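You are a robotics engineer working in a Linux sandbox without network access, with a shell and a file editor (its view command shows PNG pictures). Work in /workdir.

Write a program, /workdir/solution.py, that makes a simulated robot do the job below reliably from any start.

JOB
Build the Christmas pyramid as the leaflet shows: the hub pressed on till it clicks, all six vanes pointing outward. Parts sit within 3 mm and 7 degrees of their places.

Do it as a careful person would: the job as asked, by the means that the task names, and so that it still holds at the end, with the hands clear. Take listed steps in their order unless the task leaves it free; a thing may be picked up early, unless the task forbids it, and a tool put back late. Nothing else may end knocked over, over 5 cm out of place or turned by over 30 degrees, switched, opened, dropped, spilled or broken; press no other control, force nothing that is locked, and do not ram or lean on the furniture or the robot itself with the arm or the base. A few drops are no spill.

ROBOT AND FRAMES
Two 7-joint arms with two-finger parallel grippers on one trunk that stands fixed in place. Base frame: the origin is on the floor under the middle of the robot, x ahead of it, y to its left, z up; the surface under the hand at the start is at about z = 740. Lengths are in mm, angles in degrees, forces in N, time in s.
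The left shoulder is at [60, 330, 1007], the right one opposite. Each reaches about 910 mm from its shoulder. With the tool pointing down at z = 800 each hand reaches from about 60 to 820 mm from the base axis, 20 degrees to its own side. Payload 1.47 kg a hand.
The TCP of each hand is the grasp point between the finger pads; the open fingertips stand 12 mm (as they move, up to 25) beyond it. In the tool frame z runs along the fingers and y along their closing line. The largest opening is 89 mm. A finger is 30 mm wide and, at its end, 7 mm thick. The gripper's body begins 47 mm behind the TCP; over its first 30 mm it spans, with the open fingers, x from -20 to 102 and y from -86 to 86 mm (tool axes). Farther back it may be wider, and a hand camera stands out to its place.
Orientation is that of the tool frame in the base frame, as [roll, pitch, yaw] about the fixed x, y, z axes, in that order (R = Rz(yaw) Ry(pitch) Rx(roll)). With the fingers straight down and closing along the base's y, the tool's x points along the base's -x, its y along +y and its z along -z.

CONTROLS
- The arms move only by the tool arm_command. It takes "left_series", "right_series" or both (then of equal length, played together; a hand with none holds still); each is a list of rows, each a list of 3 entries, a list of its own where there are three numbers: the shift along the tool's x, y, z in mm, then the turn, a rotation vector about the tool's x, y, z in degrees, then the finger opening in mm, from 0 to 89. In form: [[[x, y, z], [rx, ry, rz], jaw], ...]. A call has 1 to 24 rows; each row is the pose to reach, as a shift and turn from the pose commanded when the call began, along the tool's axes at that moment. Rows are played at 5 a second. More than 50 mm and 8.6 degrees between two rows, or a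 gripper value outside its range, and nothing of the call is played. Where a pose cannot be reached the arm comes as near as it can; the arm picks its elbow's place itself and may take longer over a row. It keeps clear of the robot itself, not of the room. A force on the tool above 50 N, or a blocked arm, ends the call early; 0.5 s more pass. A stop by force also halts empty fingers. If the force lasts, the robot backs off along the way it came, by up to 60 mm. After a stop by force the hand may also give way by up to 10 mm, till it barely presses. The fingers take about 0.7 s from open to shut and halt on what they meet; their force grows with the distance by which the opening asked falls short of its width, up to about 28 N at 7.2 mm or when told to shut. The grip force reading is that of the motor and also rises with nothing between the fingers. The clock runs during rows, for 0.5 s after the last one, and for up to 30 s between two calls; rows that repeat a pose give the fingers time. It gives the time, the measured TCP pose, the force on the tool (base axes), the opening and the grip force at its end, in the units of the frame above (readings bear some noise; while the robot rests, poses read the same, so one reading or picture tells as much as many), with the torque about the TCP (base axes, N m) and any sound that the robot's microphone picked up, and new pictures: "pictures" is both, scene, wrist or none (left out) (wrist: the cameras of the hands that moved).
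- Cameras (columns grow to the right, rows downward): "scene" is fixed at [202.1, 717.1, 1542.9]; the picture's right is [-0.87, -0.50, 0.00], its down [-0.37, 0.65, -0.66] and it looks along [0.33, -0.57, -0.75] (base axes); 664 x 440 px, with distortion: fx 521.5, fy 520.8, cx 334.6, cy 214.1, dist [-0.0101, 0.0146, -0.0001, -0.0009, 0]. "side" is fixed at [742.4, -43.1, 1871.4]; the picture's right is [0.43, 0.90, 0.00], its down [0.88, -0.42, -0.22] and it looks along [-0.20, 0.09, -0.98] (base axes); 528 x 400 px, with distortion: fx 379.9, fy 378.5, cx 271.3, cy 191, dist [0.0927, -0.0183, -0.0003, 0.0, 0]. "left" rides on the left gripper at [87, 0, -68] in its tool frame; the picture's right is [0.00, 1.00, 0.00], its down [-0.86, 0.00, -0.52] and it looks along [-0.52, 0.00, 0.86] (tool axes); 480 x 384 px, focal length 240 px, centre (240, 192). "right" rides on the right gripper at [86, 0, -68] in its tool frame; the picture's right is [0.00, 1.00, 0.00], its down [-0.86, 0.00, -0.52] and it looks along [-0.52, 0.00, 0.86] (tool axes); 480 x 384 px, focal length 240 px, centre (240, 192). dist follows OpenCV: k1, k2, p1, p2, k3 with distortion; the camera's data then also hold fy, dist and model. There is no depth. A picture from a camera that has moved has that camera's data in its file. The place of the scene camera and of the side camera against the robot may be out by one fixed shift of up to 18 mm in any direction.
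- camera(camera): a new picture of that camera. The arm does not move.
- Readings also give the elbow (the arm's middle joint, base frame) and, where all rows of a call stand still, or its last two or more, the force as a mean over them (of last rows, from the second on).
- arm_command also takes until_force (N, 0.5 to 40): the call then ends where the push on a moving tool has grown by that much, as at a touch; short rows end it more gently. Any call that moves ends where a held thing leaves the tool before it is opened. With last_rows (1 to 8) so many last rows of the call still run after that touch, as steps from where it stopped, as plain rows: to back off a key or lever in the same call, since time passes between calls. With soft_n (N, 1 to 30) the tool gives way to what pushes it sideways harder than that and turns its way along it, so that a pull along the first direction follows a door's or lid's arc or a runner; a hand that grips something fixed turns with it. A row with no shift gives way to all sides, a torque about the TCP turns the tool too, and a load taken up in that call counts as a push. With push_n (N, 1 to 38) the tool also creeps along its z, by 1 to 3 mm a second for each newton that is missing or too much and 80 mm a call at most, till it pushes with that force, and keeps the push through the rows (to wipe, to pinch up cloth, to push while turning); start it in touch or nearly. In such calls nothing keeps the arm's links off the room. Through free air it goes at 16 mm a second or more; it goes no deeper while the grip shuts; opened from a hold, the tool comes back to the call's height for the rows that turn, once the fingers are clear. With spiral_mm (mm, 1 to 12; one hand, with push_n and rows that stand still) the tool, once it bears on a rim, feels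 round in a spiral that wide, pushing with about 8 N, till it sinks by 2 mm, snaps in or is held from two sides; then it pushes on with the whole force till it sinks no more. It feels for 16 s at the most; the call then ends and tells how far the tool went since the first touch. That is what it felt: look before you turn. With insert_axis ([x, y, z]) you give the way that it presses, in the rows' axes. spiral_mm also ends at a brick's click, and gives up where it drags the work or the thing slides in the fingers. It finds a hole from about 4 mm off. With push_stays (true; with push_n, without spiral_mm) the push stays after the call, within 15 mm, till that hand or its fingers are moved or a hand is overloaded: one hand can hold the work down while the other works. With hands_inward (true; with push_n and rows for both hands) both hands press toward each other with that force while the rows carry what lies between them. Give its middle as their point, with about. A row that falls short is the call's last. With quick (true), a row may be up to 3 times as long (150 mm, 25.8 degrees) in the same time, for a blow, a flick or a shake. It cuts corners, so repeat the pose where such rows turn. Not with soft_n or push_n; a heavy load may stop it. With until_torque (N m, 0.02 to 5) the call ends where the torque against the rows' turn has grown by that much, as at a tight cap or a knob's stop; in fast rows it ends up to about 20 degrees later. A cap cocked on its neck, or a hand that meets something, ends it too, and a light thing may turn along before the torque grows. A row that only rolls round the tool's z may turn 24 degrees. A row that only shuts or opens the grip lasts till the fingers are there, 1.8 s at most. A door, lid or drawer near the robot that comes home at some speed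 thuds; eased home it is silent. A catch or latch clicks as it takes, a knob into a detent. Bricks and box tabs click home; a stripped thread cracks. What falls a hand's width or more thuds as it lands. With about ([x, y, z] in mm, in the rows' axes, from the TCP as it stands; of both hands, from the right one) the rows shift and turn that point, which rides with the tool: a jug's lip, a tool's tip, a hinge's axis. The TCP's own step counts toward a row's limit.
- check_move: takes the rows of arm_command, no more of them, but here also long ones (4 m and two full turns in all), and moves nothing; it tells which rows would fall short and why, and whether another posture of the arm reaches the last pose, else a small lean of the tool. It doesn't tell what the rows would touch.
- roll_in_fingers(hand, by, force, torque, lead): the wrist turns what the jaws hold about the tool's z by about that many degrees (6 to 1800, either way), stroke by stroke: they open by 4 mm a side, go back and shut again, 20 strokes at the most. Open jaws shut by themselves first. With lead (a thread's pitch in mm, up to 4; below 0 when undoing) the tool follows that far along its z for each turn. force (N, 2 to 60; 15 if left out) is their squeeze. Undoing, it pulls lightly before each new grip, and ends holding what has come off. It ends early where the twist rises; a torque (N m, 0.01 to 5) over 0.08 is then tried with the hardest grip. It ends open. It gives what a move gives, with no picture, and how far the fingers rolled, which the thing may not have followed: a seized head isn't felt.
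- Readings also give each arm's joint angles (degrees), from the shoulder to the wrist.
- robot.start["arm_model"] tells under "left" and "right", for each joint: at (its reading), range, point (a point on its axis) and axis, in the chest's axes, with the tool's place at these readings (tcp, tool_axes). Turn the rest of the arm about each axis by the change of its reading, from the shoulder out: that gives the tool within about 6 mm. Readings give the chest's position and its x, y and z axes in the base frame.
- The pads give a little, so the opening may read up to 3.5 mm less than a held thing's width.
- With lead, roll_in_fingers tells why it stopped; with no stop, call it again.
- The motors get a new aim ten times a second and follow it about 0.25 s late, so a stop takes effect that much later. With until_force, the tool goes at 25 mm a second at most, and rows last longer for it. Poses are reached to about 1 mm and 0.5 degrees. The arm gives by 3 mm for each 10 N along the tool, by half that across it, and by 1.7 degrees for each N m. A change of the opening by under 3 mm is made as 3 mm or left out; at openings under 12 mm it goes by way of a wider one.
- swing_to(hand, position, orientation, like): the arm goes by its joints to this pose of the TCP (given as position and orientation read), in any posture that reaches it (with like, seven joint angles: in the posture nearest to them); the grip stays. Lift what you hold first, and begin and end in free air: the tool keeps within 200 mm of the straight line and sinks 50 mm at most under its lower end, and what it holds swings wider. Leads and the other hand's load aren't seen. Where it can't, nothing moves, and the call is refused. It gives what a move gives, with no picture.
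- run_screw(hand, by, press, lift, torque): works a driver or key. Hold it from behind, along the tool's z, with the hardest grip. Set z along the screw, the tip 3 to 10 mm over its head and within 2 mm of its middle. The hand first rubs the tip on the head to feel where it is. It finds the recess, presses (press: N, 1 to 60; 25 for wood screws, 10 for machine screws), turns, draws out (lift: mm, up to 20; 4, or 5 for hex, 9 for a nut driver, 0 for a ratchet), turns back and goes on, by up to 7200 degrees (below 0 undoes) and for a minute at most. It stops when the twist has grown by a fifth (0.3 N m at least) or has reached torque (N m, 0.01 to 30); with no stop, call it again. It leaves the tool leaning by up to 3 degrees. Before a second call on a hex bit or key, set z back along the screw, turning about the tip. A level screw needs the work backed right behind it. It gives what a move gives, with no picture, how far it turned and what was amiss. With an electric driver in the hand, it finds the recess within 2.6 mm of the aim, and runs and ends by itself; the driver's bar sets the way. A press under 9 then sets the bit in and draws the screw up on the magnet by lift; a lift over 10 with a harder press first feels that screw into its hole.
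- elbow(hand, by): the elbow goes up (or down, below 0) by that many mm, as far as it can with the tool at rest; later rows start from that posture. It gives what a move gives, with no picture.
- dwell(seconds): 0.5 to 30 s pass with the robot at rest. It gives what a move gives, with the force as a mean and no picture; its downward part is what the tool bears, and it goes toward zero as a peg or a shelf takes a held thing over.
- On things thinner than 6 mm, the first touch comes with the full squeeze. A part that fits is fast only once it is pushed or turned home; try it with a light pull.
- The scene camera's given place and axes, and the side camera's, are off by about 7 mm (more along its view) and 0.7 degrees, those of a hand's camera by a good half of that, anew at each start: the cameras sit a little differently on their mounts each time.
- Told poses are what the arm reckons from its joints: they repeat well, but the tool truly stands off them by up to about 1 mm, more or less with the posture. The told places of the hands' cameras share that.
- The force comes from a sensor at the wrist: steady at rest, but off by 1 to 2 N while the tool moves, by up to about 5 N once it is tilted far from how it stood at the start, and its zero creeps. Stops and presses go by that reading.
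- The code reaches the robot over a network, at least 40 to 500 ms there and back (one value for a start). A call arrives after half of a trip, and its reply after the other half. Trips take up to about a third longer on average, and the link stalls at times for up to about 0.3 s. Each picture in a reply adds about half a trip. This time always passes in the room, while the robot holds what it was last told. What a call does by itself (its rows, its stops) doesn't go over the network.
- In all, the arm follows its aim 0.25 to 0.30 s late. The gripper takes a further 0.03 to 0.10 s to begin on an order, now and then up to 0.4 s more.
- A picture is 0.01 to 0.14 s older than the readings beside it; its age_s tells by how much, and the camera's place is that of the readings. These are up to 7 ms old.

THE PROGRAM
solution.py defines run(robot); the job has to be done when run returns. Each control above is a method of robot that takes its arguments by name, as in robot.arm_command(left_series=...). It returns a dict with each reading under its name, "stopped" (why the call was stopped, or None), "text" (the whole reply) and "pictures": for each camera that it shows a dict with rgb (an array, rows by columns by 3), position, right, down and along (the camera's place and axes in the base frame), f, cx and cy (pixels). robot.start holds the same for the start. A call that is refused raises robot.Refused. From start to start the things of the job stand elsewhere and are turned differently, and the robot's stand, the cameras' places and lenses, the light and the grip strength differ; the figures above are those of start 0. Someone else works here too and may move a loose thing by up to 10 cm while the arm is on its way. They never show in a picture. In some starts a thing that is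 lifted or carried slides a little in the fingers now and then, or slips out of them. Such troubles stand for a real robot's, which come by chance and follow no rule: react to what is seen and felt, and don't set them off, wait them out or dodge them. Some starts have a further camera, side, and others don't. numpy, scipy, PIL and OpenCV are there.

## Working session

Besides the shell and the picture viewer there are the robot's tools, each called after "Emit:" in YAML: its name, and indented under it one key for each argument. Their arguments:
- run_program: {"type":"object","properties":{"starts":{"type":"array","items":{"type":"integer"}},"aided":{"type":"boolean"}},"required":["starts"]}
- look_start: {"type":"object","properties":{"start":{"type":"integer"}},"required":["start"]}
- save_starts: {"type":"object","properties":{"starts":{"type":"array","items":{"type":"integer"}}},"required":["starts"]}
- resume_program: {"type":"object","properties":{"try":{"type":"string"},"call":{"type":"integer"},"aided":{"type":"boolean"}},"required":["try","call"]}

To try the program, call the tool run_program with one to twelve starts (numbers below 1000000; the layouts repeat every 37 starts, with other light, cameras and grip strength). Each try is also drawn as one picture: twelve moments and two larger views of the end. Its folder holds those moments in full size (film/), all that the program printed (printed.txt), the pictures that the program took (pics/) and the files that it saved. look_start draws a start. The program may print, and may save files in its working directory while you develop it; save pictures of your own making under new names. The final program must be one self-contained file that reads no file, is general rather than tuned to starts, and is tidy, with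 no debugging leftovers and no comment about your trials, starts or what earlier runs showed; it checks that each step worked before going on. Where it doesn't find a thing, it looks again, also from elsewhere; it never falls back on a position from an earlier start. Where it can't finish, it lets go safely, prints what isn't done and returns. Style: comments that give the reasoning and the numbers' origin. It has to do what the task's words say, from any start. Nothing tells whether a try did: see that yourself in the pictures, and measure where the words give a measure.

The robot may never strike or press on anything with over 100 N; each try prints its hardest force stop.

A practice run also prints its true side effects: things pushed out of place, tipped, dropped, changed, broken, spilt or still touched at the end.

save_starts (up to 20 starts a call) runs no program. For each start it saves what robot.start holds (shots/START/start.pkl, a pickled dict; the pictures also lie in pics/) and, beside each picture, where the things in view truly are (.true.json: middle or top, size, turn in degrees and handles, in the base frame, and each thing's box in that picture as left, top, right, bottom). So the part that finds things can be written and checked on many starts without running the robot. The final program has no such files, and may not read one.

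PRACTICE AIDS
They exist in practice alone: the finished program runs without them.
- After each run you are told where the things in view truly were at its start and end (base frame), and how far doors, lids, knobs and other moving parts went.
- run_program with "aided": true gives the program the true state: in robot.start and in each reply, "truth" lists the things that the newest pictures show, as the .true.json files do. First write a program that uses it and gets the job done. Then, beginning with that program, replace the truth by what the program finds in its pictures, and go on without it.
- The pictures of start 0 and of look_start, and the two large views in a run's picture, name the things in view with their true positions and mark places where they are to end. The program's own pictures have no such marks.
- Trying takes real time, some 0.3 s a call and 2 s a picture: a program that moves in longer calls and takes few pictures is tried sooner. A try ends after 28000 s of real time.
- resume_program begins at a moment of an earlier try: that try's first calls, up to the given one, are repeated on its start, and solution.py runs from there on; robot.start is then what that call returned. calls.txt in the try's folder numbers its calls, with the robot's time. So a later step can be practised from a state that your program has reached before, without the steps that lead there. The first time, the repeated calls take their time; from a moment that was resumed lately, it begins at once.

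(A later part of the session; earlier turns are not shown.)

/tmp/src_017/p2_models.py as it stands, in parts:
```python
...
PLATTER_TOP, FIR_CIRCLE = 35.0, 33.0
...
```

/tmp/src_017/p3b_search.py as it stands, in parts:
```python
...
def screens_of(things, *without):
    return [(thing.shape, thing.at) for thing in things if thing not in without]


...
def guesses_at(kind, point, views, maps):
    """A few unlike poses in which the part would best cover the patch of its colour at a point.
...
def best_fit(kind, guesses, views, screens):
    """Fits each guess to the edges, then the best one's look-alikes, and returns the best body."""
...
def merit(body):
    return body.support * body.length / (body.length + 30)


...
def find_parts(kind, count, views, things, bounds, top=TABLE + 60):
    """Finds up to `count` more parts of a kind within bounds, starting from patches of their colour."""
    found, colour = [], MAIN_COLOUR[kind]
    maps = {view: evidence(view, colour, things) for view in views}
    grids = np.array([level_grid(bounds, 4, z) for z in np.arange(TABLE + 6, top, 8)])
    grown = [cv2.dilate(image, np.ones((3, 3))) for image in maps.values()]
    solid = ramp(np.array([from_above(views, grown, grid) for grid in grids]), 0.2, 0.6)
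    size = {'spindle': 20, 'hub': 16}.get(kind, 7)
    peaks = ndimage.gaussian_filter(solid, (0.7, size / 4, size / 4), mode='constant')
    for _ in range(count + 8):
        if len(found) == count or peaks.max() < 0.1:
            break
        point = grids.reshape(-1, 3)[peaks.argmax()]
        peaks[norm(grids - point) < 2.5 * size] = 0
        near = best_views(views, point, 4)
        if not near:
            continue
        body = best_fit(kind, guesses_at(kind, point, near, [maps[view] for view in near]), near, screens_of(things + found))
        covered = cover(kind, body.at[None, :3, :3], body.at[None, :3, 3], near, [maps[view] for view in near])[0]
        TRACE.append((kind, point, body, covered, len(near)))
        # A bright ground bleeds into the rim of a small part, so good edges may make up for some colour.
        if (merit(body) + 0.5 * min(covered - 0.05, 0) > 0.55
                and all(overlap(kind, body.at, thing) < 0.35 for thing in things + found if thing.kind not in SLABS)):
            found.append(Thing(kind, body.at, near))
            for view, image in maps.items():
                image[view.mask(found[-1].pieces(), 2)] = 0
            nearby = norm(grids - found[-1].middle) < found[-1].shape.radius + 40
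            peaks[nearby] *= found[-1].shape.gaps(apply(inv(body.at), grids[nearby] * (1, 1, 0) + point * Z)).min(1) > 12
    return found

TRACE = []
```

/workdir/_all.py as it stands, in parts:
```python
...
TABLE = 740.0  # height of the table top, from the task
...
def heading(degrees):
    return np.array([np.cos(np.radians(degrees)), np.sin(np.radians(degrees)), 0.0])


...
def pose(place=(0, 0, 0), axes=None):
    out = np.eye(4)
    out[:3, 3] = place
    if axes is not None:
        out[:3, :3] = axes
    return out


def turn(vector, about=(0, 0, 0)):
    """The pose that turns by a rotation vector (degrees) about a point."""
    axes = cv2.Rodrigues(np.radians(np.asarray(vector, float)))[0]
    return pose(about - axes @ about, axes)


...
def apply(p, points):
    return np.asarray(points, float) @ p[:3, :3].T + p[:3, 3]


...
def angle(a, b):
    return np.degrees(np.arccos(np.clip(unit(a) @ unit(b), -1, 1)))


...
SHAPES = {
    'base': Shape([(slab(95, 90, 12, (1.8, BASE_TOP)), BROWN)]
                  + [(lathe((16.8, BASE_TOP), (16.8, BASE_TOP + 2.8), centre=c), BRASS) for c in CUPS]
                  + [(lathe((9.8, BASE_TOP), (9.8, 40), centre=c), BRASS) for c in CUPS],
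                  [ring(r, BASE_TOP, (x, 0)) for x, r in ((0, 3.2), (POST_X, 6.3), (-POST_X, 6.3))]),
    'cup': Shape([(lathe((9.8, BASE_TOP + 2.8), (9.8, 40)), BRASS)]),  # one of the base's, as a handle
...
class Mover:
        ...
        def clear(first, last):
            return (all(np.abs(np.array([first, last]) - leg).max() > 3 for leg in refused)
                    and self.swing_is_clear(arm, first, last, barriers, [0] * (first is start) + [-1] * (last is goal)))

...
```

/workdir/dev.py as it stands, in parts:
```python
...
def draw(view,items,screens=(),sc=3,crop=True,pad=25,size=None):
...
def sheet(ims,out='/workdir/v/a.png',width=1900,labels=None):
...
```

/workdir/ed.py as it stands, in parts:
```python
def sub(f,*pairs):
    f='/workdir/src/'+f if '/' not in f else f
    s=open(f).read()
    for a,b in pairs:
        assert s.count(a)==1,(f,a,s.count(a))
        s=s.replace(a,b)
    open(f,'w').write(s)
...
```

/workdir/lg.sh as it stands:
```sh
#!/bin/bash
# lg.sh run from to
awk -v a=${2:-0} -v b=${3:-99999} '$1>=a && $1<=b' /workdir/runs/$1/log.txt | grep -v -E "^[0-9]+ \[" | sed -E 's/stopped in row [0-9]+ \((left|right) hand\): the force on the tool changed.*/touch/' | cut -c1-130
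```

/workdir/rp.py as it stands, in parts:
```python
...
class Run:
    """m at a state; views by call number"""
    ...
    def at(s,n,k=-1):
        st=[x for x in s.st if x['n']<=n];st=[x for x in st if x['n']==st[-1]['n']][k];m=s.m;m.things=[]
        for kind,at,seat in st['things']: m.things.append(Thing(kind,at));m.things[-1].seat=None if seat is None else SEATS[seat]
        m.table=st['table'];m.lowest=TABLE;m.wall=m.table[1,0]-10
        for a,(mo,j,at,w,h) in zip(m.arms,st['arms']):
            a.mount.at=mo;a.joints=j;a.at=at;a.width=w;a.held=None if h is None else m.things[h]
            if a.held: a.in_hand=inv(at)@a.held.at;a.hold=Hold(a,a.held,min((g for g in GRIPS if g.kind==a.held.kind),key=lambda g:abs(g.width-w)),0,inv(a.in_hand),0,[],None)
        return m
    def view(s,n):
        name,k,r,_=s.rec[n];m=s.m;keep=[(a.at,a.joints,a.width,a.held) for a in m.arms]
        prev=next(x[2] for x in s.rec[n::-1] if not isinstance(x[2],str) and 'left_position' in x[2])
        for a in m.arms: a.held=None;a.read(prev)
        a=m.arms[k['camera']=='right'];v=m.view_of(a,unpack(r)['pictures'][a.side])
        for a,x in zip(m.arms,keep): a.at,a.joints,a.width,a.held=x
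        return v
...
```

View /workdir/v/a.png

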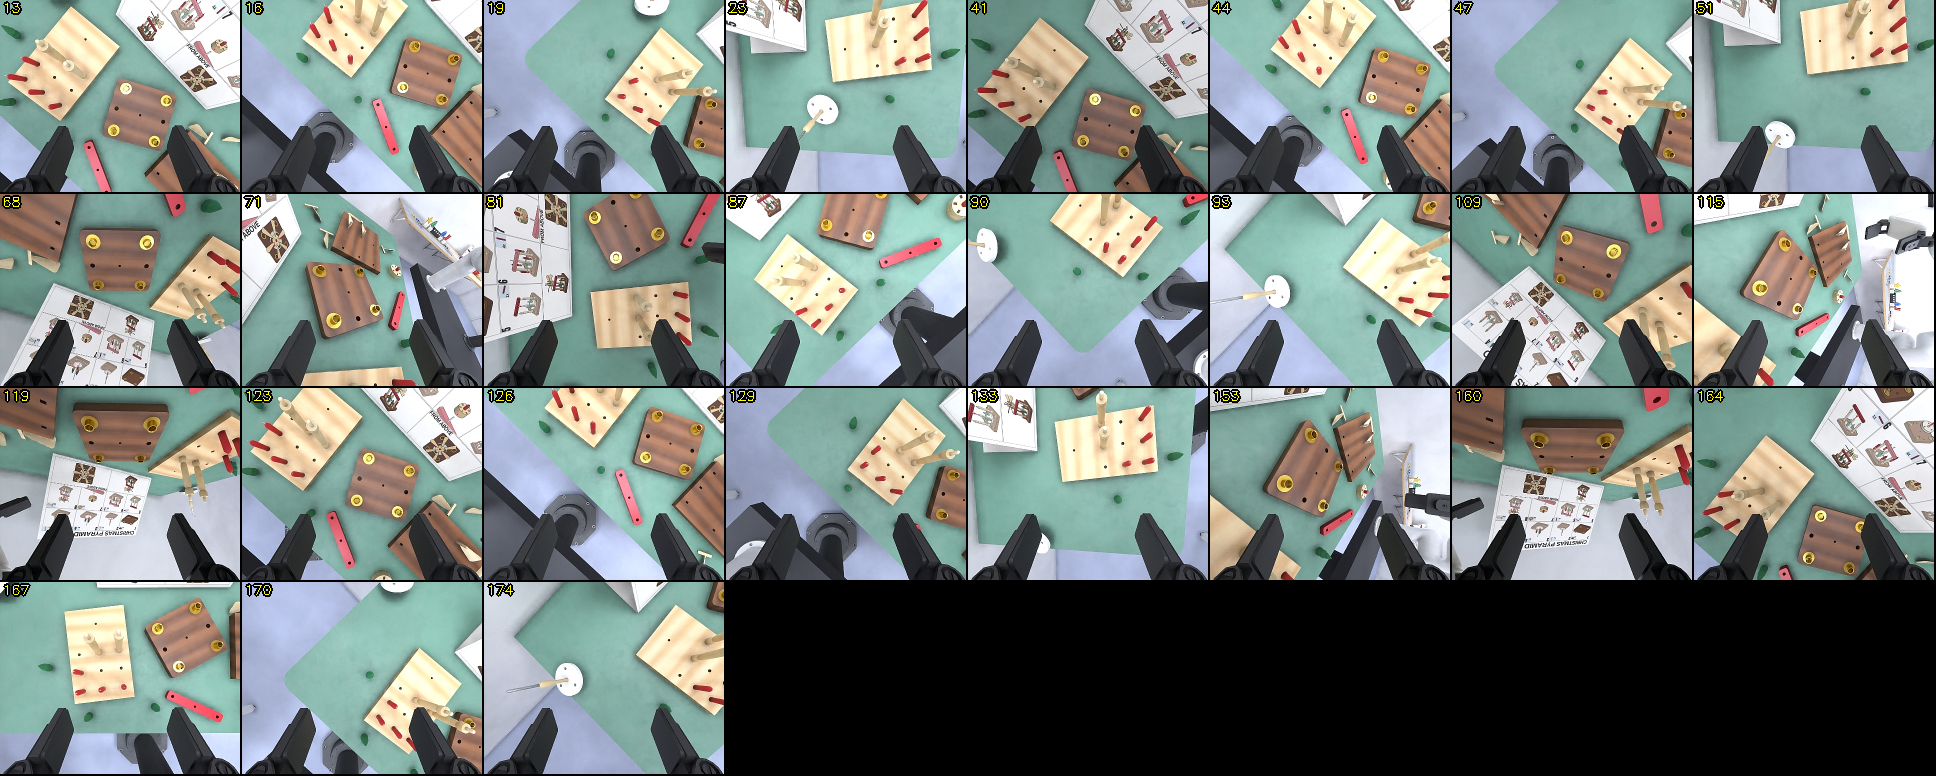

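```bash
cd /workdir && export OMP_NUM_THREADS=1 OPENBLAS_NUM_THREADS=1 && sed -n '1,/^def find_parts/p' src/p3b_search.py | sed -n '/^def best_views/,$p' ; cat > a.py <<'E'
from rp import *
import dev
R=Run('017_start30');m=R.at(37);ims=[];L=[]
np.set_printoptions(suppress=True,precision=2,linewidth=200)
print([t.kind for t in m.things],m.table)
for n in (19,23,51,90,93,133,174):
    v=R.view(n);TRACE.clear();f=find_parts('spindle',1,[v],m.things,m.table,TABLE+45)
    print(n,[(np.round(t.middle),round(t.tilt)) for t in f])
    for kind,p,b,c,k in TRACE[:4]: print('   ',p,'merit %.2f cover %.2f tilt %.0f'%(merit(b),c,angle(b.at[:3,2],Z)),np.round(b.at[:3,3]))
    if TRACE:
        b=max(TRACE,key=lambda t:merit(t[2]))[2];ims.append(draw(v,[(SHAPES['spindle'],b.at)],size=300));L.append(n)
sheet(ims,labels=L)
E
python a.py
```

```text
def best_views(views, point, count):
    """The views that show a point largest, from directions that differ."""
    shown = []
    for view in views:
        uv, depth = view.project(point)
        if depth > 50 and view.shows(uv, 10) and not view.screened[int(uv[1]), int(uv[0])]:
            shown.append(view)
    chosen = []
    while shown and len(chosen) < count:
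        chosen.append(min(shown, key=lambda view: norm(view.eye - point) * (
            1 + sum(ramp(angle(view.eye - point, other.eye - point), 30, 0) for other in chosen))))
        shown.remove(chosen[-1])
    return chosen


def guesses_at(kind, point, views, maps):
    """A few unlike poses in which the part would best cover the patch of its colour at a point.

    The best poses are shaken at random by ever less, and each keeps the best of its variants.
    """
    random, points = np.random.default_rng(0), patches(kind)[0]
    middle, found = points.mean(0), []
    length = np.linalg.svd(points - middle, full_matrices=False)[2][0]
    anchors = middle + np.outer((-1, 0, 1), length) * np.std(points @ length)
    for axes, free, wanted in zip(attitudes(kind), (Z, Z, np.ones(3)), (1, 2, 4 if kind == 'vane' else 1)):
        axes, places = np.tile(axes, (3, 1, 1)), np.vstack([point - axes @ anchor for anchor in anchors])
        scores = cover(kind, axes, places, views, maps)
        for keep, size in ((25, 8), (15, 6), (10, 4), (6, 2.5), (5, 1.5)):
            order = np.argsort(-scores)[:keep * wanted]
            jitter = random.normal(size=(2, len(order), 16, 3)) * size * (np.arange(16) > 0)[:, None]
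            centres = np.repeat(places[order] + axes[order] @ middle, 16, 0) + jitter[0].reshape(-1, 3)
            axes = Rotation.from_rotvec(jitter[1].reshape(-1, 3) * free, degrees=True).as_matrix() @ np.repeat(axes[order], 16, 0)
            places = centres - axes @ middle
            scores = cover(kind, axes, places, views, maps)
            order = scores.reshape(-1, 16).argmax(1) + 16 * np.arange(len(order))
            axes, places, scores = axes[order], places[order], scores[order]
        wanted += len(found)
        for k in np.argsort(-scores):
            at = pose(places[k], axes[k])
            if len(found) < wanted and all(differ(kind, at, other) > 7 for _, other in found):
                found.append((scores[k], at))
    best = max(score for score, _ in found)
    return [at for score, at in found if score >= best - 0.5 * abs(best)]


def differ(kind, a, b):
    """How far the part's ends are apart in two poses, its likeness under turns left aside."""
    marks = {'vane': ((0, 0, 0), (0, 0, 48), (75, 0, 28))}.get(kind, np.outer((0, SHAPES[kind].points[:, 2].max()), Z))
    if kind == 'bar':
        marks = np.array([(90, 0, 8), (-90, 0, 8)])
        return min(norm(apply(a, marks) - apply(b, marks[::way])).max() for way in (1, -1))
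    return norm(apply(a, marks) - apply(b, marks)).max()


def look_alikes(kind, at):
    """The poses that may be mistaken for this one: end over end, or turned by part of a period."""
    shape = SHAPES[kind]
    if kind == 'vane':
        return [at @ turn(180 * X, BLADE[:3, 3])]
    if kind in ('spindle', 'hub'):
        return [at @ turn(yaw * Z) for yaw in range(15, PERIOD[kind], 15)]
    if kind == 'bar':
        return [at @ turn(90 * X, shape.middle)]
    return [at @ turn(180 * X, shape.middle)] * int(at[2, 2] < 0.9)


def upright(at, about):
    return turn_onto(at[:3, 2], Z, apply(at, about)) @ at


def best_fit(kind, guesses, views, screens):
    """Fits each guess to the edges, then the best one's look-alikes, and returns the best body."""
    shape = SHAPES[kind]

    def fitted(at, reaches):
        # The bar is alike on both faces, and none of the others can stand on its head.
        if at[2, 2] < (0 if kind == 'bar' else -0.9):
            at = at @ turn(180 * X, shape.middle)
        standing = angle(at[:3, 2], Z) < 7
        tilt = 1.0 if standing else 8
        body = Body(shape, upright(at, shape.middle) if standing else at, (4, 4, 4, tilt, tilt, 10 if PERIOD[kind] else 0.1))
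        return fit(views, [body], screens, reaches, slack=0.4, spacing=3)[0]

    best = max((fitted(at, (6, 4, 2)) for at in guesses), key=merit)
    if best.support > 0.35:
        best = max((fitted(at, (5, 3, 2)) for at in [best.at, *look_alikes(kind, best.at)]), key=merit)
    return best


def merit(body):
    return body.support * body.length / (body.length + 30)


def overlap(kind, at, thing):
    """The share of a part's surface that lies on or in another thing."""
    return (thing.shape.gaps(apply(inv(thing.at) @ at, patches(kind)[0])).min(1) < 1.5).mean()


def find_parts(kind, count, views, things, bounds, top=TABLE + 60):
['leaflet', 'base', 'dark board', 'light board', 'hub', 'bar', 'post', 'post', 'candle', 'candle', 'candle', 'candle', 'fir', 'fir', 'fir', 'vane', 'vane', 'vane', 'vane'] [[ 356. -600.]
 [1044.  600.]]
19 [(array([781., 468., 799.]), 88)]
    [748. 432. 754.] merit 0.59 cover -0.03 tilt 82 [722. 425. 760.]
    [704. 452. 770.] merit 0.36 cover 0.40 tilt 112 [718. 440. 804.]
    [716. 400. 778.] merit 0.57 cover 0.54 tilt 88 [698. 426. 796.]
23 [(array([787., 488., 749.]), 115)]
    [748. 448. 762.] merit 0.56 cover 0.83 tilt 115 [729. 427. 788.]
51 [(array([843., 601., 762.]), 95)]
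    [808. 552. 762.] merit 0.48 cover 1.01 tilt 1 [811. 560. 740.]
    [856. 564. 754.] merit 0.50 cover 1.17 tilt 1 [820. 571. 719.]
    [764. 576. 770.] merit 0.25 cover 1.10 tilt 23 [816. 574. 750.]
    [1028.  568.  770.] merit 0.08 cover 1.17 tilt 106 [984. 622. 803.]
90 []
    [816. 560. 762.] merit 0.18 cover 0.85 tilt 0 [815. 582. 740.]
    [772. 584. 770.] merit 0.14 cover 1.14 tilt 107 [716. 592. 806.]
    [864. 548. 754.] merit 0.28 cover 0.66 tilt 1 [836. 577. 723.]
    [828. 512. 770.] merit 0.28 cover 0.46 tilt 105 [781. 553. 807.]
93 []
    [812. 556. 762.] merit 0.30 cover 0.85 tilt 1 [816. 569. 738.]
    [860. 568. 754.] merit 0.31 cover 0.91 tilt 1 [818. 570. 732.]
    [768. 580. 770.] merit 0.26 cover 0.91 tilt 11 [823. 567. 736.]
    [1028.  572.  770.] merit 0.08 cover 0.75 tilt 0 [1056.  560.  762.]
133 []
    [776. 576. 770.] merit 0.18 cover 0.52 tilt 106 [761. 577. 797.]
    [1024.  568.  770.] merit 0.17 cover 0.68 tilt 106 [984. 593. 798.]
    [1028.  516.  770.] merit 0.22 cover 0.36 tilt 0 [1057.  535.  754.]
    [1028.  464.  770.] merit 0.28 cover 0.21 tilt 40 [993. 486. 761.]
174 [(array([823., 584., 827.]), 25)]
    [812. 552. 762.] merit 0.95 cover 1.15 tilt 25 [805. 550. 743.]
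```

View /workdir/v/a.png

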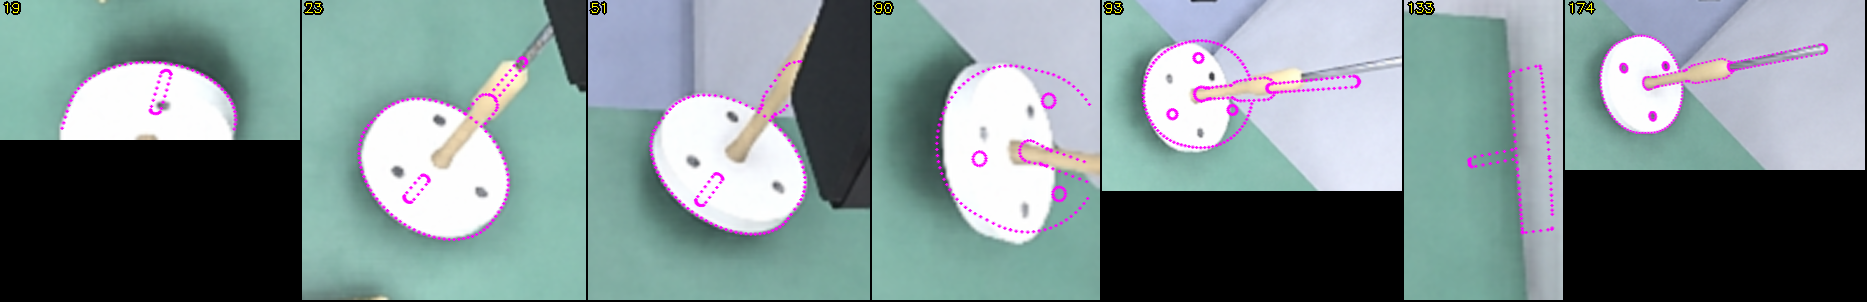

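```bash
cd /workdir && export OMP_NUM_THREADS=1 OPENBLAS_NUM_THREADS=1 && grep -n "PLATTER_TOP\|'spindle'" src/p2_models.py | head; sed -n '/^def attitudes/,/^def [a-z]*(/p' src/p3b_search.py; cat > e6.py <<'E'
from ed import *
sub('p3b_search.py',
("""def differ(kind, a, b):""",'''def tipped_at(point):
    """A spindle with its platter at a point, resting on pin and rim; their sizes make it lean by 25 degrees."""
    leans = [turn(25 * heading(a)) for a in range(0, 360, 24)]
    return [pose((*(point - apply(lean, PLATTER_TOP * Z))[:2], TABLE + 3)) @ lean for lean in leans]


def differ(kind, a, b):'''),
("""        body = best_fit(kind, guesses_at(kind, point, near, [maps[view] for view in near]), near, screens_of(things + found))
""","""        guesses = guesses_at(kind, point, near, [maps[view] for view in near]) + (tipped_at(point) if kind == 'spindle' else [])
        body = best_fit(kind, guesses, near, screens_of(things + found))
"""))
E
python e6.py; cat dev.py | head -6; time python a.py
```

```text
5:PLATTER_TOP, FIR_CIRCLE = 35.0, 33.0
22:    'spindle': Shape([(lathe((2, 0), (3, 1), (3, 22)), STEEL),
23:                      (lathe((49, 22), (49, PLATTER_TOP)), WHITE),
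24:                      (lathe((6.5, PLATTER_TOP), (5, 45)), WOOD),
28:                     [ring(4.3, PLATTER_TOP, FIR_CIRCLE * heading(a)) for a in (0, 120, 240)]),
def attitudes(kind):
    """Orientations to try for a part: upright ones, lying ones, and random ones for all the rest."""
    yaws = [turn(yaw * Z) for yaw in range(0, 360, 8)]
    return (np.array(yaws[:1 if PERIOD[kind] < 180 else None])[:, :3, :3],
            np.array([yaw @ rest for yaw in yaws for rest in lying(kind)])[:, :3, :3],
            Rotation.random(2000 if kind == 'vane' else 200, random_state=0).as_matrix())


def cover(kind, axes, places, views, maps):
import glob,os,sys,pickle,time
exec(compile(''.join(open(f).read() for f in sorted(glob.glob('/workdir/src/p*.py'))),'/workdir/_all.py','exec'))
open('/workdir/_all.py','w').write(''.join(open(f).read() for f in sorted(glob.glob('/workdir/src/p*.py'))))
np.set_printoptions(precision=2,suppress=True,linewidth=200)
def told(p):
    C=np.c_[p['right'],p['down'],p['along']];u,_,v=np.linalg.svd(C);return pose(p['position'],u@v)
['leaflet', 'base', 'dark board', 'light board', 'hub', 'bar', 'post', 'post', 'candle', 'candle', 'candle', 'candle', 'fir', 'fir', 'fir', 'vane', 'vane', 'vane', 'vane'] [[ 356. -600.]
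 [1044.  600.]]
19 [(array([759., 464., 826.]), 24)]
    [748. 432. 754.] merit 0.82 cover 0.56 tilt 24 [741. 430. 741.]
23 [(array([765., 475., 828.]), 24)]
    [748. 448. 762.] merit 0.94 cover 1.12 tilt 24 [748. 442. 743.]
51 [(array([820., 578., 828.]), 24)]
    [808. 552. 762.] merit 0.93 cover 0.93 tilt 24 [803. 545. 742.]
90 [(array([823., 583., 828.]), 25)]
    [816. 560. 762.] merit 0.90 cover 0.75 tilt 25 [805. 549. 744.]
93 [(array([823., 583., 828.]), 25)]
    [812. 556. 762.] merit 0.95 cover 0.93 tilt 25 [805. 549. 743.]
133 []
    [776. 576. 770.] merit 0.18 cover 0.52 tilt 106 [761. 577. 797.]
    [1024.  568.  770.] merit 0.17 cover 0.68 tilt 106 [984. 593. 798.]
    [1028.  516.  770.] merit 0.22 cover 0.36 tilt 0 [1057.  535.  754.]
    [1028.  464.  770.] merit 0.28 cover 0.21 tilt 40 [993. 486. 761.]
174 [(array([823., 584., 827.]), 25)]
    [812. 552. 762.] merit 0.95 cover 1.09 tilt 25 [805. 550. 743.]
real	0m4.900s
user	0m4.721s
sys	0m0.176s
```

```bash
cd /workdir && cat src/p7_plan.py | sed -n '95,555p'
```

```text
@lru_cache(maxsize=None)
def finger_corners(opening):
    corners = pads(opening).points
    return corners[ConvexHull(corners).vertices]


@lru_cache(maxsize=None)
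def spins(kind):
    """The turns about its axis that leave a part the same."""
    return np.array([turn(yaw * Z) for yaw in range(0, 360, PERIOD[kind] or 15)])


def unlike_grasps(grip, lean, at=None, obstacles=None):
    """Yields a few grasps from one direction, with their costs; the fingers clear what the part lies on."""
    grasps, costs = pad_places(grip, lean)
    left = np.ones(len(grasps), bool)
    if obstacles:
        tools = at @ grasps
        corners = finger_corners(round(grip.opening)) @ tools[:, :3, :3].transpose(0, 2, 1) + tools[:, None, :3, 3]
        left = corners[..., 2].min(1) > TABLE + LEAST_GAP
        left[left] = obstacles.flat_gaps(corners[left]).min(1) > LEAST_GAP
    for spacing in (3, 4, 5, 6, 8, 10, 12, 12):
        if left.any():
            k = left.argmax()
            left &= norm(grasps[:, :3, 3] - grasps[k, :3, 3]) > spacing
            yield grasps[k], costs[k]


def hands_gap(tool, opening, other, other_opening, detail=half_hand):
    """The gap between two grippers; with `pads` for the detail, between their fingers only."""
    shape = detail(round(opening))
    local = shape.near(inv(other) @ tool, coarse_skin(detail(round(other_opening))), 10, mirrored=True)[0]
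    return shape.gaps(local).min(initial=10)


@lru_cache(maxsize=None)
def coarse_skin(shape):
    return np.vstack(both_sides([shape.points, shape.skin[::5]])).T.copy()


class End:
    """One end of a carry: the part's pose and the tool's, in a seat or else where it is picked up."""

    def __init__(self, at, seat, tool, joints, cost):
        self.at, self.seat, self.tool, self.joints, self.cost = at, seat, tool, joints, cost
        self.rise = 45.0 + (seat.depth if seat else 5)  # from there up the part may be swung
        self.way_out = -tool[:3, 2]  # of the open fingers
        self.postures, self.hopeless = None, False

    @property
    def ready(self):
        return pose(BACK * self.way_out) @ self.tool

    @property
    def top(self):
        return pose(self.rise * Z) @ self.tool


def reach(arm, spots, grasps):
    """For each (pose, seat) spot and its grasp, the end that the arm makes of it, or None."""
    tools = np.array([at for at, _ in spots]) @ grasps
    down = np.flatnonzero(tools[:, 2, 2] < [0.3 if seat else -0.15 for _, seat in spots])
    ends = [None] * len(spots)
    for k, joints, cost in zip(down, *arm.chain.solve(tools[down], arm.joints, effort=0.3)):
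        at, seat = spots[k]
        if np.isfinite(cost):
            if seat:
                # The hand's own camera should have the part's foot in its picture, and near.
                foot = apply(inv(tools[k] @ arm.mount.at), at[:3, 3])
                cost += 1.2 * ramp(abs(np.degrees(np.arctan2(foot[1], foot[2])) + 3), 28, 38) + norm(foot) / 400
                # Seen end on, a part shows little of how it is held.
                cost += ramp(angle((tools[k] @ arm.mount.at)[:3, 3] - at[:3, 3], Z), 25, 10)
            ends[k] = End(at, seat, tools[k], joints, cost + 0.5 * (1 + tools[k, 2, 2]))
    return ends


class Hold:
    """One arm's grasp of a part, and the best of the ends that it has in mind, worked out when asked for.

    Holds from the same direction share their `rough` ends, so a hopeless one is tried only once.
    """

    spare = 0.5  # a plan leaves this much more room in a seat, since no grasp comes out quite as planned
    roll = np.eye(4)  # how the part turns, in its own frame, while the fingers shut

    def __init__(self, arm, part, grip, lean, grasp, weakness, rough, obstacles):
        self.arm, self.part, self.grip, self.lean, self.grasp = arm, part, grip, lean, grasp
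        self.weakness, self.rough, self.obstacles = weakness, rough, obstacles
        self.least = min((end.cost for end in rough), default=np.inf)

    @cached_property
    def end(self):
        rough, best = [end for end in self.rough if not end.hopeless], None
        ends = reach(self.arm, [(end.at, end.seat) for end in rough], self.grasp) if rough else []
        for end, like in sorted(((end, like) for end, like in zip(ends, rough) if end), key=lambda pair: pair[0].cost):
            if best and best.cost < end.cost + 0.2:
                break
            end.cost += self.tightness(end)
            like.hopeless = end.hopeless
            if end.cost < (best.cost if best else np.inf):
                best = end
        return best

    @property
    def cost(self):
        return self.end.cost if self.end else np.inf

    def tightness(self, end):
        """The cost of the gaps on the ways into and out of an end; infinite if one is too small."""
        def gap(things, way, distances, opening):
            smallest = 8
            for distance in distances:
                if smallest > LEAST_GAP:
                    smallest = things.hand_gap(pose(way * distance) @ end.tool, opening, smallest)
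            return smallest

        obstacles, grip, chain = self.obstacles, self.grip, self.arm.chain
        opening = grip.release if end.seat else grip.opening
        spare = self.spare if end.seat else min(self.spare, 0)
        least = gap(obstacles, Z, (0,), opening) - spare
        end.hopeless = least < -9 or obstacles.ball_gaps(chain.balls(end.joints)[:, :-6]).min() < -12
        if least < LEAST_GAP or end.hopeless:
            return np.inf
        least = min(least if end.seat else ROOMY, gap(obstacles, Z, (4, 14, 28, end.rise), grip.width) - spare)
        if least < LEAST_GAP:
            return np.inf
        own = Obstacles([Thing(self.part.kind, end.at @ inv(self.roll))], np.inf, -np.inf)
        room = -np.inf
        for way in (end.way_out, unit(end.way_out + Z), Z):
            if room < min(least, 4):
                more = min(gap(obstacles, way, (4, 12, 25, BACK), opening), 3 * gap(own, way, (0, 10, 25), opening) - 2)
                if more > room + 0.5:
                    room, end.way_out = more, way
        least = min(least, room - min(spare, 0))
        if least > LEAST_GAP:
            end.postures = straight_postures(chain, [end.tool, end.ready, end.top], end.joints)
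        if end.postures is None:
            return np.inf
        balls = chain.balls(end.postures)
        if obstacles.ball_gaps(balls[:, :-6]).min() < 0 or at_trunk(balls).any():
            return np.inf
        buried = not end.seat and obstacles.load_gap(self.part, pose(18 * Z) @ end.at) < 1.5
        return 1.5 * ramp(least, 7, LEAST_GAP) + 2 * buried


class Taken(Hold):
    """The grasp that an arm has of its part, with the ends at (pose, seat) spots in mind."""

    spare = -0.7

    def __init__(self, arm, spots=(), obstacles=None):
        rough = list(filter(None, reach(arm, spots, inv(arm.in_hand)))) if spots else []
        super().__init__(arm, arm.held, arm.hold.grip, arm.hold.lean, inv(arm.in_hand), 0.0, rough, obstacles)
        if obstacles is None:
            self.least, self.end = 0.0, End(arm.held.at, None, arm.at, arm.joints, 0.0)


def first_possible(holds):
    return next((hold for hold in sorted(holds, key=lambda hold: hold.weakness + hold.least) if hold.end), None)


def straight_postures(chain, tools, like):
    """Postures for poses near one another, if they are so alike that rows lead from one to the next."""
    postures, costs = chain.solve(tools, like, effort=10)
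    return postures if np.isfinite(costs).all() and np.abs(postures - postures[0]).max() < 38 else None


class Plan:
    """A hold that picks the part up and one that places it; they meet if they are of different arms."""

    def __init__(self, cost, pick, place, meeting=None):
        self.cost, self.pick, self.place, self.meeting = cost, pick, place, meeting


class Meeting:
    """Where a part changes hands: the taker's grasp, and each arm's tool poses and postures, near and far."""

    def __init__(self, grasp, tools, postures):
        self.grasp, self.tools, self.postures = grasp, tools, postures


class Planner(Watcher):
    """Searches parts, grasps and arms for the carry that is firmest and has the most room."""

    def __init__(self, robot):
        super().__init__(robot)
        self.trying, self.failed = None, []  # the hold in use, and those with which this part has gone wrong

    def grudge(self, arm, grip, lean):
        """The extra cost of a way that has failed before, so that the next try is another."""
        return sum(0.7 for hold in self.failed if (hold.arm, hold.grip) == (arm, grip) and abs(wrap(hold.lean - lean)) < 25)

    @staticmethod
    def directions(part, arm, poses, seat, grips=GRIPS):
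        """For each direction of grasp (grip, lean, yaw), the ends that the arm reaches among the poses."""
        keys = [(grip, lean, yaw) for grip in grips if grip.kind == part.kind for lean in grip.leans for yaw in grip.yaws
                if len(pad_places(grip, lean)[0])]
        grasps = np.repeat([turn(yaw * Z) @ pad_places(grip, lean)[0][0] for grip, lean, yaw in keys], len(poses), 0)
        ends = reach(arm, [(at, seat) for at in poses] * len(keys), grasps)
        found = {key: list(filter(None, ends[k * len(poses):][:len(poses)])) for k, key in enumerate(keys)}
        return {key: rough for key, rough in found.items() if rough}

    def picks(self, part, obstacles=None, grips=GRIPS, roll=np.eye(4)):
        """All holds that may pick the part up."""
        at, obstacles, holds = part.at @ roll, (obstacles or self.obstacles(part)).around(part.middle), []
        if not PERIOD[part.kind]:
            # A round part may be given any turn; with a level y, it can be pinched where it lies.
            at = frame(at[:3, 3], np.cross(at[:3, 2], Z if part.tilt > 3 else at[:3, 3] * (1, 1, 0)), at[:3, 2])
        for arm in self.arms:
            for (grip, lean, yaw), rough in self.directions(part, arm, at @ spins(part.kind), None, grips).items():
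                roomiest = max(rough, key=lambda end: apply(end.tool, finger_corners(round(grip.opening)))[:, 2].min())
                holds += [Hold(arm, part, grip, lean, turn(yaw * Z) @ grasp, weakness + self.grudge(arm, grip, lean), rough, obstacles)
                          for grasp, weakness in unlike_grasps(grip, lean, roomiest.at @ turn(yaw * Z), obstacles)]
        return holds

    def slanted_picks(self, part, obstacles=None):
        """The holds that take a lying vane by the upper edge of its blade."""
        holds = []
        for grip, degrees in itertools.product(EDGE_GRIPS * (part.kind == 'vane'), range(-48, 49, 12)):
            edge = grip.patch.mean(0)
            if apply(part.at, edge)[2] > apply(part.at, (edge[0], 0, BLADE[2, 3]))[2]:
                roll = turn(degrees * X, edge)
                for hold in self.picks(part, obstacles, [grip], roll):
                    hold.roll, hold.weakness = roll, hold.weakness + abs(degrees) / 25
                    holds.append(hold)
        return holds

    def any_pick(self, parts, obstacles=None):
        """A hold that picks up one of the parts, wherever that is to go; or None."""
        return (first_possible(hold for part in parts for hold in self.picks(part, obstacles))
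                or first_possible(hold for part in parts for hold in self.slanted_picks(part, obstacles)))

    def places(self, part, seat, arms):
        """All holds that may put such a part into the seat."""
        at = self.seat_pose(seat)
        obstacles = self.obstacles(part).around(at[:3, 3])
        return [Hold(arm, part, grip, lean, turn(yaw * Z) @ grasp, weakness + self.grudge(arm, grip, lean), rough, obstacles)
                for arm in arms for (grip, lean, yaw), rough in self.directions(part, arm, at @ spins(part.kind), seat).items()
                for grasp, weakness in unlike_grasps(grip, lean)]

    def direct_plan(self, picks, places):
        """The best plan in which one arm does it all."""
        def direction(hold):
            return hold.arm, hold.grip, hold.lean, round(azimuth(hold.grasp[:3, 1]))

        like, best, patience = {direction(place): place for place in places}, None, 0
        same = {(place.arm, place.grasp.tobytes()): place for place in places}
        pairs = [(pick, like[direction(pick)]) for pick in picks if direction(pick) in like]
        for pick, other in sorted(pairs, key=lambda pair: pair[0].weakness + pair[0].least + pair[1].least):
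            # The longer the search goes on after a first plan, the more a better one has to promise.
            most = best.cost - pick.weakness if best else np.inf
            if pick.least + other.least > most - 0.2 - 0.01 * patience:
                break
            place = same.setdefault((pick.arm, pick.grasp.tobytes()), Hold(
                pick.arm, pick.part, pick.grip, pick.lean, pick.grasp, pick.weakness, other.rough, other.obstacles))
            if pick.least + place.cost < most and pick.cost + place.cost < most:
                best = Plan(pick.weakness + pick.cost + place.cost, pick, place)
            patience += bool(best)
        return best

    def handover_plan(self, picks, places, most=np.inf):
        """The best plan that costs less than `most` in which one arm picks the part up and the other places it."""
        bounds = [np.array([hold.weakness + hold.least for hold in holds]) for holds in (picks, places)]
        costs = np.add.outer(*bounds) + HANDOVER_COST
        costs[np.equal.outer([pick.arm.side for pick in picks], [place.arm.side for place in places])] = np.inf
        checked, tries = set(), 0
        while costs.size and costs.min() < most and tries < 4000:
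            i, j = np.unravel_index(costs.argmin(), costs.shape)
            pick, place = picks[i], places[j]
            if pick not in checked:
                checked.add(pick)
                costs[i] += pick.cost - pick.least
            elif place not in checked:
                checked.add(place)
                costs[:, j] += place.cost - place.least
            else:
                meeting = self.meeting(pick, place)
                if meeting:
                    return Plan(costs[i, j], pick, place, meeting)
                costs[i, j], tries = np.inf, tries + 1
        return None

    def meeting(self, giver, taker):
        """Finds how the two hands fit on the part together, and where both arms can then be."""
        grasps = spins(giver.part.kind)[::1 if PERIOD[giver.part.kind] else 2] @ taker.grasp
        # Hands that point at each other are farthest apart.
        for grasp in sorted(grasps, key=lambda grasp: grasp[:3, 2] @ giver.grasp[:3, 2])[:7]:
            meeting = (self.hands_fit(giver.grasp, giver.grip, grasp, taker.grip, 3.2 + giver.spare)
                       and self.meeting_place(giver, taker, grasp))
            if meeting:
                return meeting
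        return None

    @staticmethod
    def hands_fit(giver, givers_grip, taker, takers_grip, least):
        """Whether the taker's open fingers can come in, and the giver's then go out, with a gap to spare."""
        return all(hands_gap(giver, givers_grip.width, taker @ pose(-back * Z), takers_grip.opening, detail) > least + 0.1 * back
                   and hands_gap(giver @ pose(-back * Z), givers_grip.release, taker, takers_grip.width, detail) > least + 0.1 * back
                   for detail, back in ((pads, 0), (half_hand, 0), (half_hand, 15), (half_hand, 40)))

    def meeting_place(self, giver, taker, grasp):
        """Over the table, and low, so that a part that is lost does not fall far."""
        axes = Rotation.random(600, random_state=0).as_matrix()
        axes = axes[((axes @ giver.grasp[:3, 2]) @ (0, np.sign(giver.arm.chain.shoulder[1]), 0) < 0.2)
                    & ((axes @ giver.grasp[:3, 2])[:, 2] < 0.1) & ((axes @ grasp[:3, 2])[:, 2] < 0.1)][:80]
        x = max(self.table[1, 0] - TABLE_DEPTH + 110, 450)
        poses = np.array([pose((x, y, z), a) for a in axes for y in (-130, 130) for z in (TABLE + 200, TABLE + 320)]).reshape(-1, 4, 4)
        arms, grasps, obstacles = (giver.arm, taker.arm), (giver.grasp, grasp), self.obstacles(giver.part)
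        solved = [arm.chain.solve(poses @ own, arm.joints, 0.3) for arm, own in zip(arms, grasps)]
        costs = solved[0][1] + solved[1][1] + (poses[:, 2, 3] - TABLE) / 300
        for k in np.argsort(costs)[:min(np.isfinite(costs).sum(), 40)]:
            tools = [poses[k] @ own @ np.array([np.eye(4), pose(-STAND_OFF * Z)]) for own in grasps]
            postures = [straight_postures(arm.chain, own, joints[k]) for arm, own, (joints, _) in zip(arms, tools, solved)]
            if any(own is None for own in postures):
                continue
            one, two = balls = [arm.chain.balls(own) for arm, own in zip(arms, postures)]
            apart_by = min(arm_gaps(one[:, :-6], two).min(), arm_gaps(two[:, :-6], one).min(),
                           arm_gaps(one[1:], two[:1])[0] - 5, arm_gaps(two[1:], one[:1])[0] - 5)
            if apart_by > ARMS_APART and all(obstacles.ball_gaps(own).min() > 15 and not at_trunk(own).any() for own in balls):
                return Meeting(grasp, tools, postures)
        return None

    def open_seats(self, kind):
        """The far seats come first, so that the hands need not reach over what they have built."""
        return sorted(self.free_seats(kind), key=lambda seat: -self.seat_pose(seat)[0, 3])

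    def plan(self, picks, kind):
        """The best plan for the first seat that one of the picks can fill, or None."""
        for seat in self.open_seats(kind) if picks else ():
            places = self.places(picks[0].part, seat, self.arms)
            direct = self.direct_plan(picks, places)
            plan = self.handover_plan(picks, places, direct.cost if direct else np.inf) or direct
            if plan:
                return plan
        return None

    def plan_from_hand(self, arm):
        """The same for a part that is in the fingers already."""
        part, taken = arm.held, Taken(arm)
        for seat in self.open_seats(part.kind):
            at = self.seat_pose(seat)
            direct = Taken(arm, [(spun, seat) for spun in at @ spins(part.kind)], self.obstacles().around(at[:3, 3]))
            if direct.cost > HANDOVER_COST + 1.5:
                plan = self.handover_plan([taken], self.places(part, seat, [self.other(arm)]), direct.cost)
                if plan:
                    return plan
            if direct.end:
                return Plan(direct.cost, taken, direct)
        return None

    def in_due_time(self, part):
        """What will stand round a loose part when it is the last of its kind."""
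        done, poses = ORDER[:ORDER.index(part.kind) + 1], {'base': self.built('base')[0].at}
        things = [thing for thing in self.things if thing.kind not in done]
        for seat in [seat for seat in SEATS if seat.kind in done]:
            poses[seat.kind] = poses[seat.host] @ seat.on_host
            things.append(Thing(seat.kind, poses[seat.kind]))
        return Obstacles(things, self.wall)

    def rescue(self):
        """A hold for a part that can be gripped now, but not once the pyramid has grown beside it; or None."""
        for part in [part for kind in ORDER[1:] for part in self.loose(kind) if not part.stays_free]:
            near = norm((part.middle - self.built('base')[0].middle)[:2]) < 260
            part.stays_free = not near or bool(self.any_pick([part], self.in_due_time(part)))
            hold = None if part.stays_free else self.any_pick([part])
            if hold:
                return hold
        return None

    def out_of_reach(self, part):
        """Whether no hold at all could put such a part into one of its seats."""
        return not all(first_possible(self.places(part, seat, self.arms)) for seat in self.open_seats(part.kind))

    def better_stand(self, part):
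        """A hold of a cup, and a shift of the base by that cup that brings the part's seats within reach."""
        base = self.built('base')[0]
        stood, rest = base.at, [thing for thing in self.things if thing is not base]
        cups = [Thing('cup', stood @ pose((*cup, 0))) for cup in CUPS]
        over_base = Obstacles(rest, self.wall, TABLE + BASE_TOP + 2.8)
        hold = first_possible(hold for cup in cups for hold in self.picks(cup, over_base, [CUP]))
        around = Obstacles([thing for thing in rest if not thing.seat], self.wall, -np.inf)
        for far, way in itertools.product((25, 35, 45, 65, 90) if hold else (), (180, 155, 205, 130, 230)):
            shifts = np.outer(np.linspace(0, far, 6), heading(way))
            gaps = [min(around.load_gap(base, pose(shift) @ stood), around.hand_gap(pose(shift) @ hold.end.tool, CUP.opening)) for shift in shifts]
            if min(gaps) < min(gaps[0] - 1, 4) or straight_postures(hold.arm.chain, [pose(shifts[-1]) @ hold.end.tool, hold.end.tool], hold.end.joints) is None:
                continue
            # The last 10 mm of the shift are to spare.
            self.update(base, pose((far - 10) * heading(way)) @ stood)
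            enough = not self.out_of_reach(part)
            self.update(base, stood)
            if enough:
                return hold, shifts[-1]
        return None

    def strokes(self, part):
        """Shifts that would leave a part with more room, the most promising first. They differ from search to search."""
        others, random, found = self.obstacles(part), np.random.default_rng(self.searches), []
        least = min(others.load_gap(part, pose(4 * Z) @ part.at), 2) - 1
        for far, way in itertools.product((35, 60, 100), range(0, 360, 15)):
            shift = far * heading(way)
            there = part.middle + shift
            if (within(there, self.table + [[50], [-50]])
                    and all(others.load_gap(part, pose(share * shift + 4 * Z) @ part.at) > least for share in np.linspace(0, 1, 9))):
                room = min(others.tree.query(there + 8 * Z)[0], 70)
                found.append((0.2 * far - room + 0.1 * norm(there[:2] - (450, 0)) + random.uniform(0, 10), shift))
        return [shift for _, shift in sorted(found, key=lambda pair: pair[0])]

    def pusher(self, part, shift):
        """An arm, its tool poses (behind the part, and before that) and its postures to push the part with shut fingers."""
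        way, across, points = unit(shift), np.cross(Z, unit(shift)), apply(part.at, part.shape.skin)
        floor = max(points[:, 2].min(), TABLE)
        points = points[points[:, 2] < floor + 16]
        tail, tools = points[points @ way < (points @ way).min() + 3].mean(0), []
        pointings = [-Z] + [np.sin(lean) * heading(a) - np.cos(lean) * Z for lean in np.radians((22, 45, 65)) for a in range(0, 360, 45)]
        for pointing, closing in itertools.product(pointings, (way, -way, across, -across)):
            tool = frame(0 * Z, closing, pointing)
            corners = apply(tool, finger_corners(0))
            tips = corners[corners[:, 2] < corners[:, 2].min() + 12]
            place = ((tail @ way - (tips @ way).max() - 5) * way + (tail - tips.mean(0)) @ across * across + (floor + 2.5 - tips[:, 2].min()) * Z)
            tools += [pose(place + aside * across) @ tool for aside in (0, 6, -6)]
        others, everything, tools = self.obstacles(part).around(tail), self.obstacles().around(tail), np.array(tools)
        solved = [(cost + 2 * tool[2, 2], arm, tool, joints) for arm in self.arms
                  for tool, joints, cost in zip(tools, *arm.chain.solve(tools, arm.joints, 0.3)) if np.isfinite(cost)]
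        for _, arm, tool, joints in sorted(solved, key=lambda entry: entry[0]):
            way_in = [tool @ pose(-back * Z) for back in (0, BACK, 8, 22)]
            onward = [pose(share * shift) @ tool for share in (0.2, 0.4, 0.6, 0.8, 1)] + [pose(shift) @ at for at in way_in[1:]]
            if all(everything.hand_gap(at, 0) > LEAST_GAP for at in way_in) and all(others.hand_gap(at, 0) > LEAST_GAP for at in onward):
                postures = straight_postures(arm.chain, way_in[:2] + onward[4:6], joints)
                if postures is not None and others.ball_gaps(arm.chain.balls(postures)[:, :-6]).min() > 0:
                    return arm, way_in[:2], postures
        return None

    def resting_place(self, arm):
        """A hold that puts the held part down on free table, if possible where there is a plan for it."""
        part, obstacles, found = arm.held, self.obstacles(), []
        spots = level_grid(self.table + [[70, 250], [-150, -250]], 35, TABLE + 25).reshape(-1, 3)
        room = np.minimum(obstacles.tree.query(spots)[0], 90) * (obstacles.flat_gaps(spots) > 5)
        # Both arms reach best some 430 mm ahead, in the middle; but the vanes will span 200 mm.
        worth = room / 30 - np.abs(spots[:, 1]) / 150 - np.abs(spots[:, 0] - 430) / 200
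        worth -= sum(4 * ramp(norm(spots - base.middle), 230, 170) for base in self.all_of('base'))
        for _ in range(14):
            spot = spots[worth.argmax()]
            worth[norm(spots - spot) < 60] = -np.inf
            for tilt in [np.eye(4)] * (part.kind != 'vane') + lying(part.kind):
                points = apply(tilt, part.shape.points)
                rest = pose(-np.r_[points[:, :2].mean(0), points[:, 2].min()]) @ tilt
                poses = [pose((*spot[:2], TABLE)) @ turn(yaw * Z) @ rest for yaw in range(0, 360, 30)]
                poses = [spun for at in poses if obstacles.load_gap(part, pose(17 * Z) @ at) > 12 for spun in at @ spins(part.kind)]
                # Where the fingers stand out under a lying part, it has to fall the last few millimetres.
                for height in (2, 7, 14) if tilt[2, 2] < 0.9 else (2,):
                    hold = Taken(arm, [(pose(height * Z) @ at, None) for at in poses], obstacles.around(spot))
                    if hold.end:
                        break
                if hold.end:
                    laid = Thing(part.kind, pose(-height * Z) @ hold.end.at)
                    if self.any_pick([laid], self.in_due_time(laid)) and (self.due() != part.kind or self.plan(self.picks(laid), part.kind)):
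                        return hold
                    found.append(hold)
        return found[0] if found else None
```

```bash
cd /workdir && grep -h -o "held merit [0-9.]*" runs/01[5-7]_*/log.txt | awk '{b=int($3*10);h[b]++}END{for(i=0;i<10;i++)print i/10,h[i]}'; grep "held merit 0.[0-2]" runs/01[5-7]_*/log.txt | cut -c6-110 | awk -F: '{c[$1]++; if(c[$1]<3)print}'
```

```text
0 39
0.1 1
0.2 
0.3 
0.4 2
0.5 9
0.6 24
0.7 115
0.8 234
0.9 72
017_start35/log.txt:1038 held merit 0.01 [-0.1 0. -0.1 0.1 0.4 0.1] width 6.1
017_start35/log.txt:1043 held merit 0.01 [-0.1 0. -0.1 0.1 0.4 0.1] width 6.1
017_start36/log.txt:1023 held merit 0.11 [-0. -0. -0.1 0. -0.2 0.1] width 2.4
```

```bash
cd /workdir && export OMP_NUM_THREADS=1 OPENBLAS_NUM_THREADS=1 && ./lg.sh 017_start36 1005 1075 | cut -c1-125 | head -32; ./lg.sh 017_start35 1015 1045 | cut -c1-125; sed -n 1,94p src/p7_plan.py | grep -n "Grip(" 
```

```text
1005 refind base 0.48 3343 [0.7 0.1]
1005 rotor 0.79 -> 0.79 3824 [1.8 0.9]
1005 found; missing []
1005 vane t=1667 cpu 366 no plan
1012 confirm vane merit 0.89 moved 1.3
1015 confirm vane merit 0.85 moved 1.0
1018 reach_in short 0.8 [0.8 0.2 0.7]
1019 pinch width 2.4 of 2.4 [1.6 1.1 3.8]
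1023 held merit 0.11 [-0. -0. -0.1 0. -0.2 0.1] width 2.4
1023 deliver 3.3 rw2l170t15(0.0,0.0)=>lw6l-10t10(0.1,1.6)
1033 held merit 0.58 [-0.1 -0.2 -0.6 0.2 -0.8 0.4] width 2.4
1037 taker sees 0.71 [-0.9 -2.4 0.7 -0.2 -0.1 0.1]
1040 reach_in short 0.6 [ 2.5 -2.6 3.2]
1041 pinch width 6.1 of 5.8 [ 2.6 -2.7 3.5]
1048 held merit 0.81 [ 0.1 0.3 0.7 0.1 -0.7 0.3] width 6.1
1048 deliver 1.5 lw6l-10t76(0.0,0.0)-lw6l-10t10(0.0,1.5)
1053 rotor 0.79 -> 0.79 641 [4.3 1. ]
1053 host [0.8] [ 0. -0.3 -0.1 -0. -0. 0. ] eye [-112. -195. 59.]
1060 work [0.72 0.74] unsure 0.39 0.30 slip [-0.2 0.1 1.2 -0.3 -0.9 0. ] h 30.1
1060 line_up off [ 1.1 -4.5 10.1] [ 0.6 -0.2 -0. ]
1065 work [0.85 0.67] unsure 0.39 0.26 slip [-0.2 0.1 1. -0.4 -0.8 -0. ] h 19.9
1065 line_up off [-0.5 0.3 5.4] [ 0.1 0.3 -0.3]
1068 lower to -2.0 got 1.2 [-0.1 -0.1 3.8]
1071 work [0.77 0.56] unsure 0.43 0.32 slip [-0.2 0.1 1.1 -0.1 -0.8 -0. ] h 1.3
1019 held merit 0.84 [-0.4 0.1 -0.8 0.1 -1.4 0.1] width 2.4
1023 taker sees 0.88 [ 0.2 0.5 -0.7 0.1 -0.1 0.3]
1026 reach_in short 0.4 [ 0.9 -1.7 -0.6]
1027 pinch width 6.1 of 5.8 [ 0.9 -1.5 -0.2]
1034 held merit 0.85 [ 0.6 -0.1 -0.7 0.1 0.5 0.1] width 6.1
1034 deliver 2.0 lw6l-60t67(0.0,0.0)-lw6l-60t61(0.0,2.0)
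1036 ! r stopped (left hand): the held thing left the tool; the commanded pose is now the measured thud
1036 MISHAP the right arm was stopped on its way: stopped (left hand): the held thing left the tool; the commanded pose is no
1038 held merit 0.01 [-0.1 0. -0.1 0.1 0.4 0.1] width 6.1
1038 deliver 2.0 lw6l-60t67(0.0,0.0)-lw6l-60t61(0.0,2.0)
1042 rotor 0.18 -> 0.18 631 [9.9 1.9]
1042 host [0.05] [ 0.9 -0.1 0.2 -0. 0. -0.7] eye [-141. -245. 138.]
1042 MISHAP the hub is not where it was
1043 held merit 0.01 [-0.1 0. -0.1 0.1 0.4 0.1] width 6.1
1043 search [] [629.45 34.45 943.71]
43:GRIPS = [Grip('spindle', Y, 15.8, along_axis(90, 117), 22),
44:         Grip('fir', Y, 20.6, along_axis(25, 33), 8),
45:         Grip('fir', Y, 22.8, along_axis(10, 18), 8, cost=0.5),
46:         Grip('post', Y, 21.0, along_axis(124, 138), 14),
47:         Grip('post', Y, 17.8, along_axis(45, 110), 25, cost=0.3),
48:         Grip('bar', Y, 28.0, lattice((-20, 20), (0, 0), (0, 16), step=2.0), 85),
49:         Grip('candle', Y, 13.8, along_axis(20, 63), 20),
50:         Grip('hub', Y, 63.8, along_axis(0, HUB_TOP), 14),
51:         *(Grip('vane', way * Y, 5.8, lattice((-4.4, 4.4), (0, 0), (13, 48)), 70) for way in (1, -1)),
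52:         *(Grip('vane', way * X, 8.8, lattice((0, 0), (-2.9, 2.9), (13, 48)), 55) for way in (1, -1)),
53:         *(Grip('vane', way * BLADE[:3, 2], 2.4, blade_patch(), 28, cost=0.3) for way in (1, -1))]
56:EDGE_GRIPS = [Grip('vane', way * BLADE[:3, 2], 2.4, blade_patch((40, 76), across), 20, play=22)
59:CUP = Grip('cup', Y, 19.6, along_axis(28, 40), 7)
60:KNOB = Grip('hub', Y, 14.6, along_axis(HUB_TOP, 40), 10, leans=range(-30, 31, 10))
```

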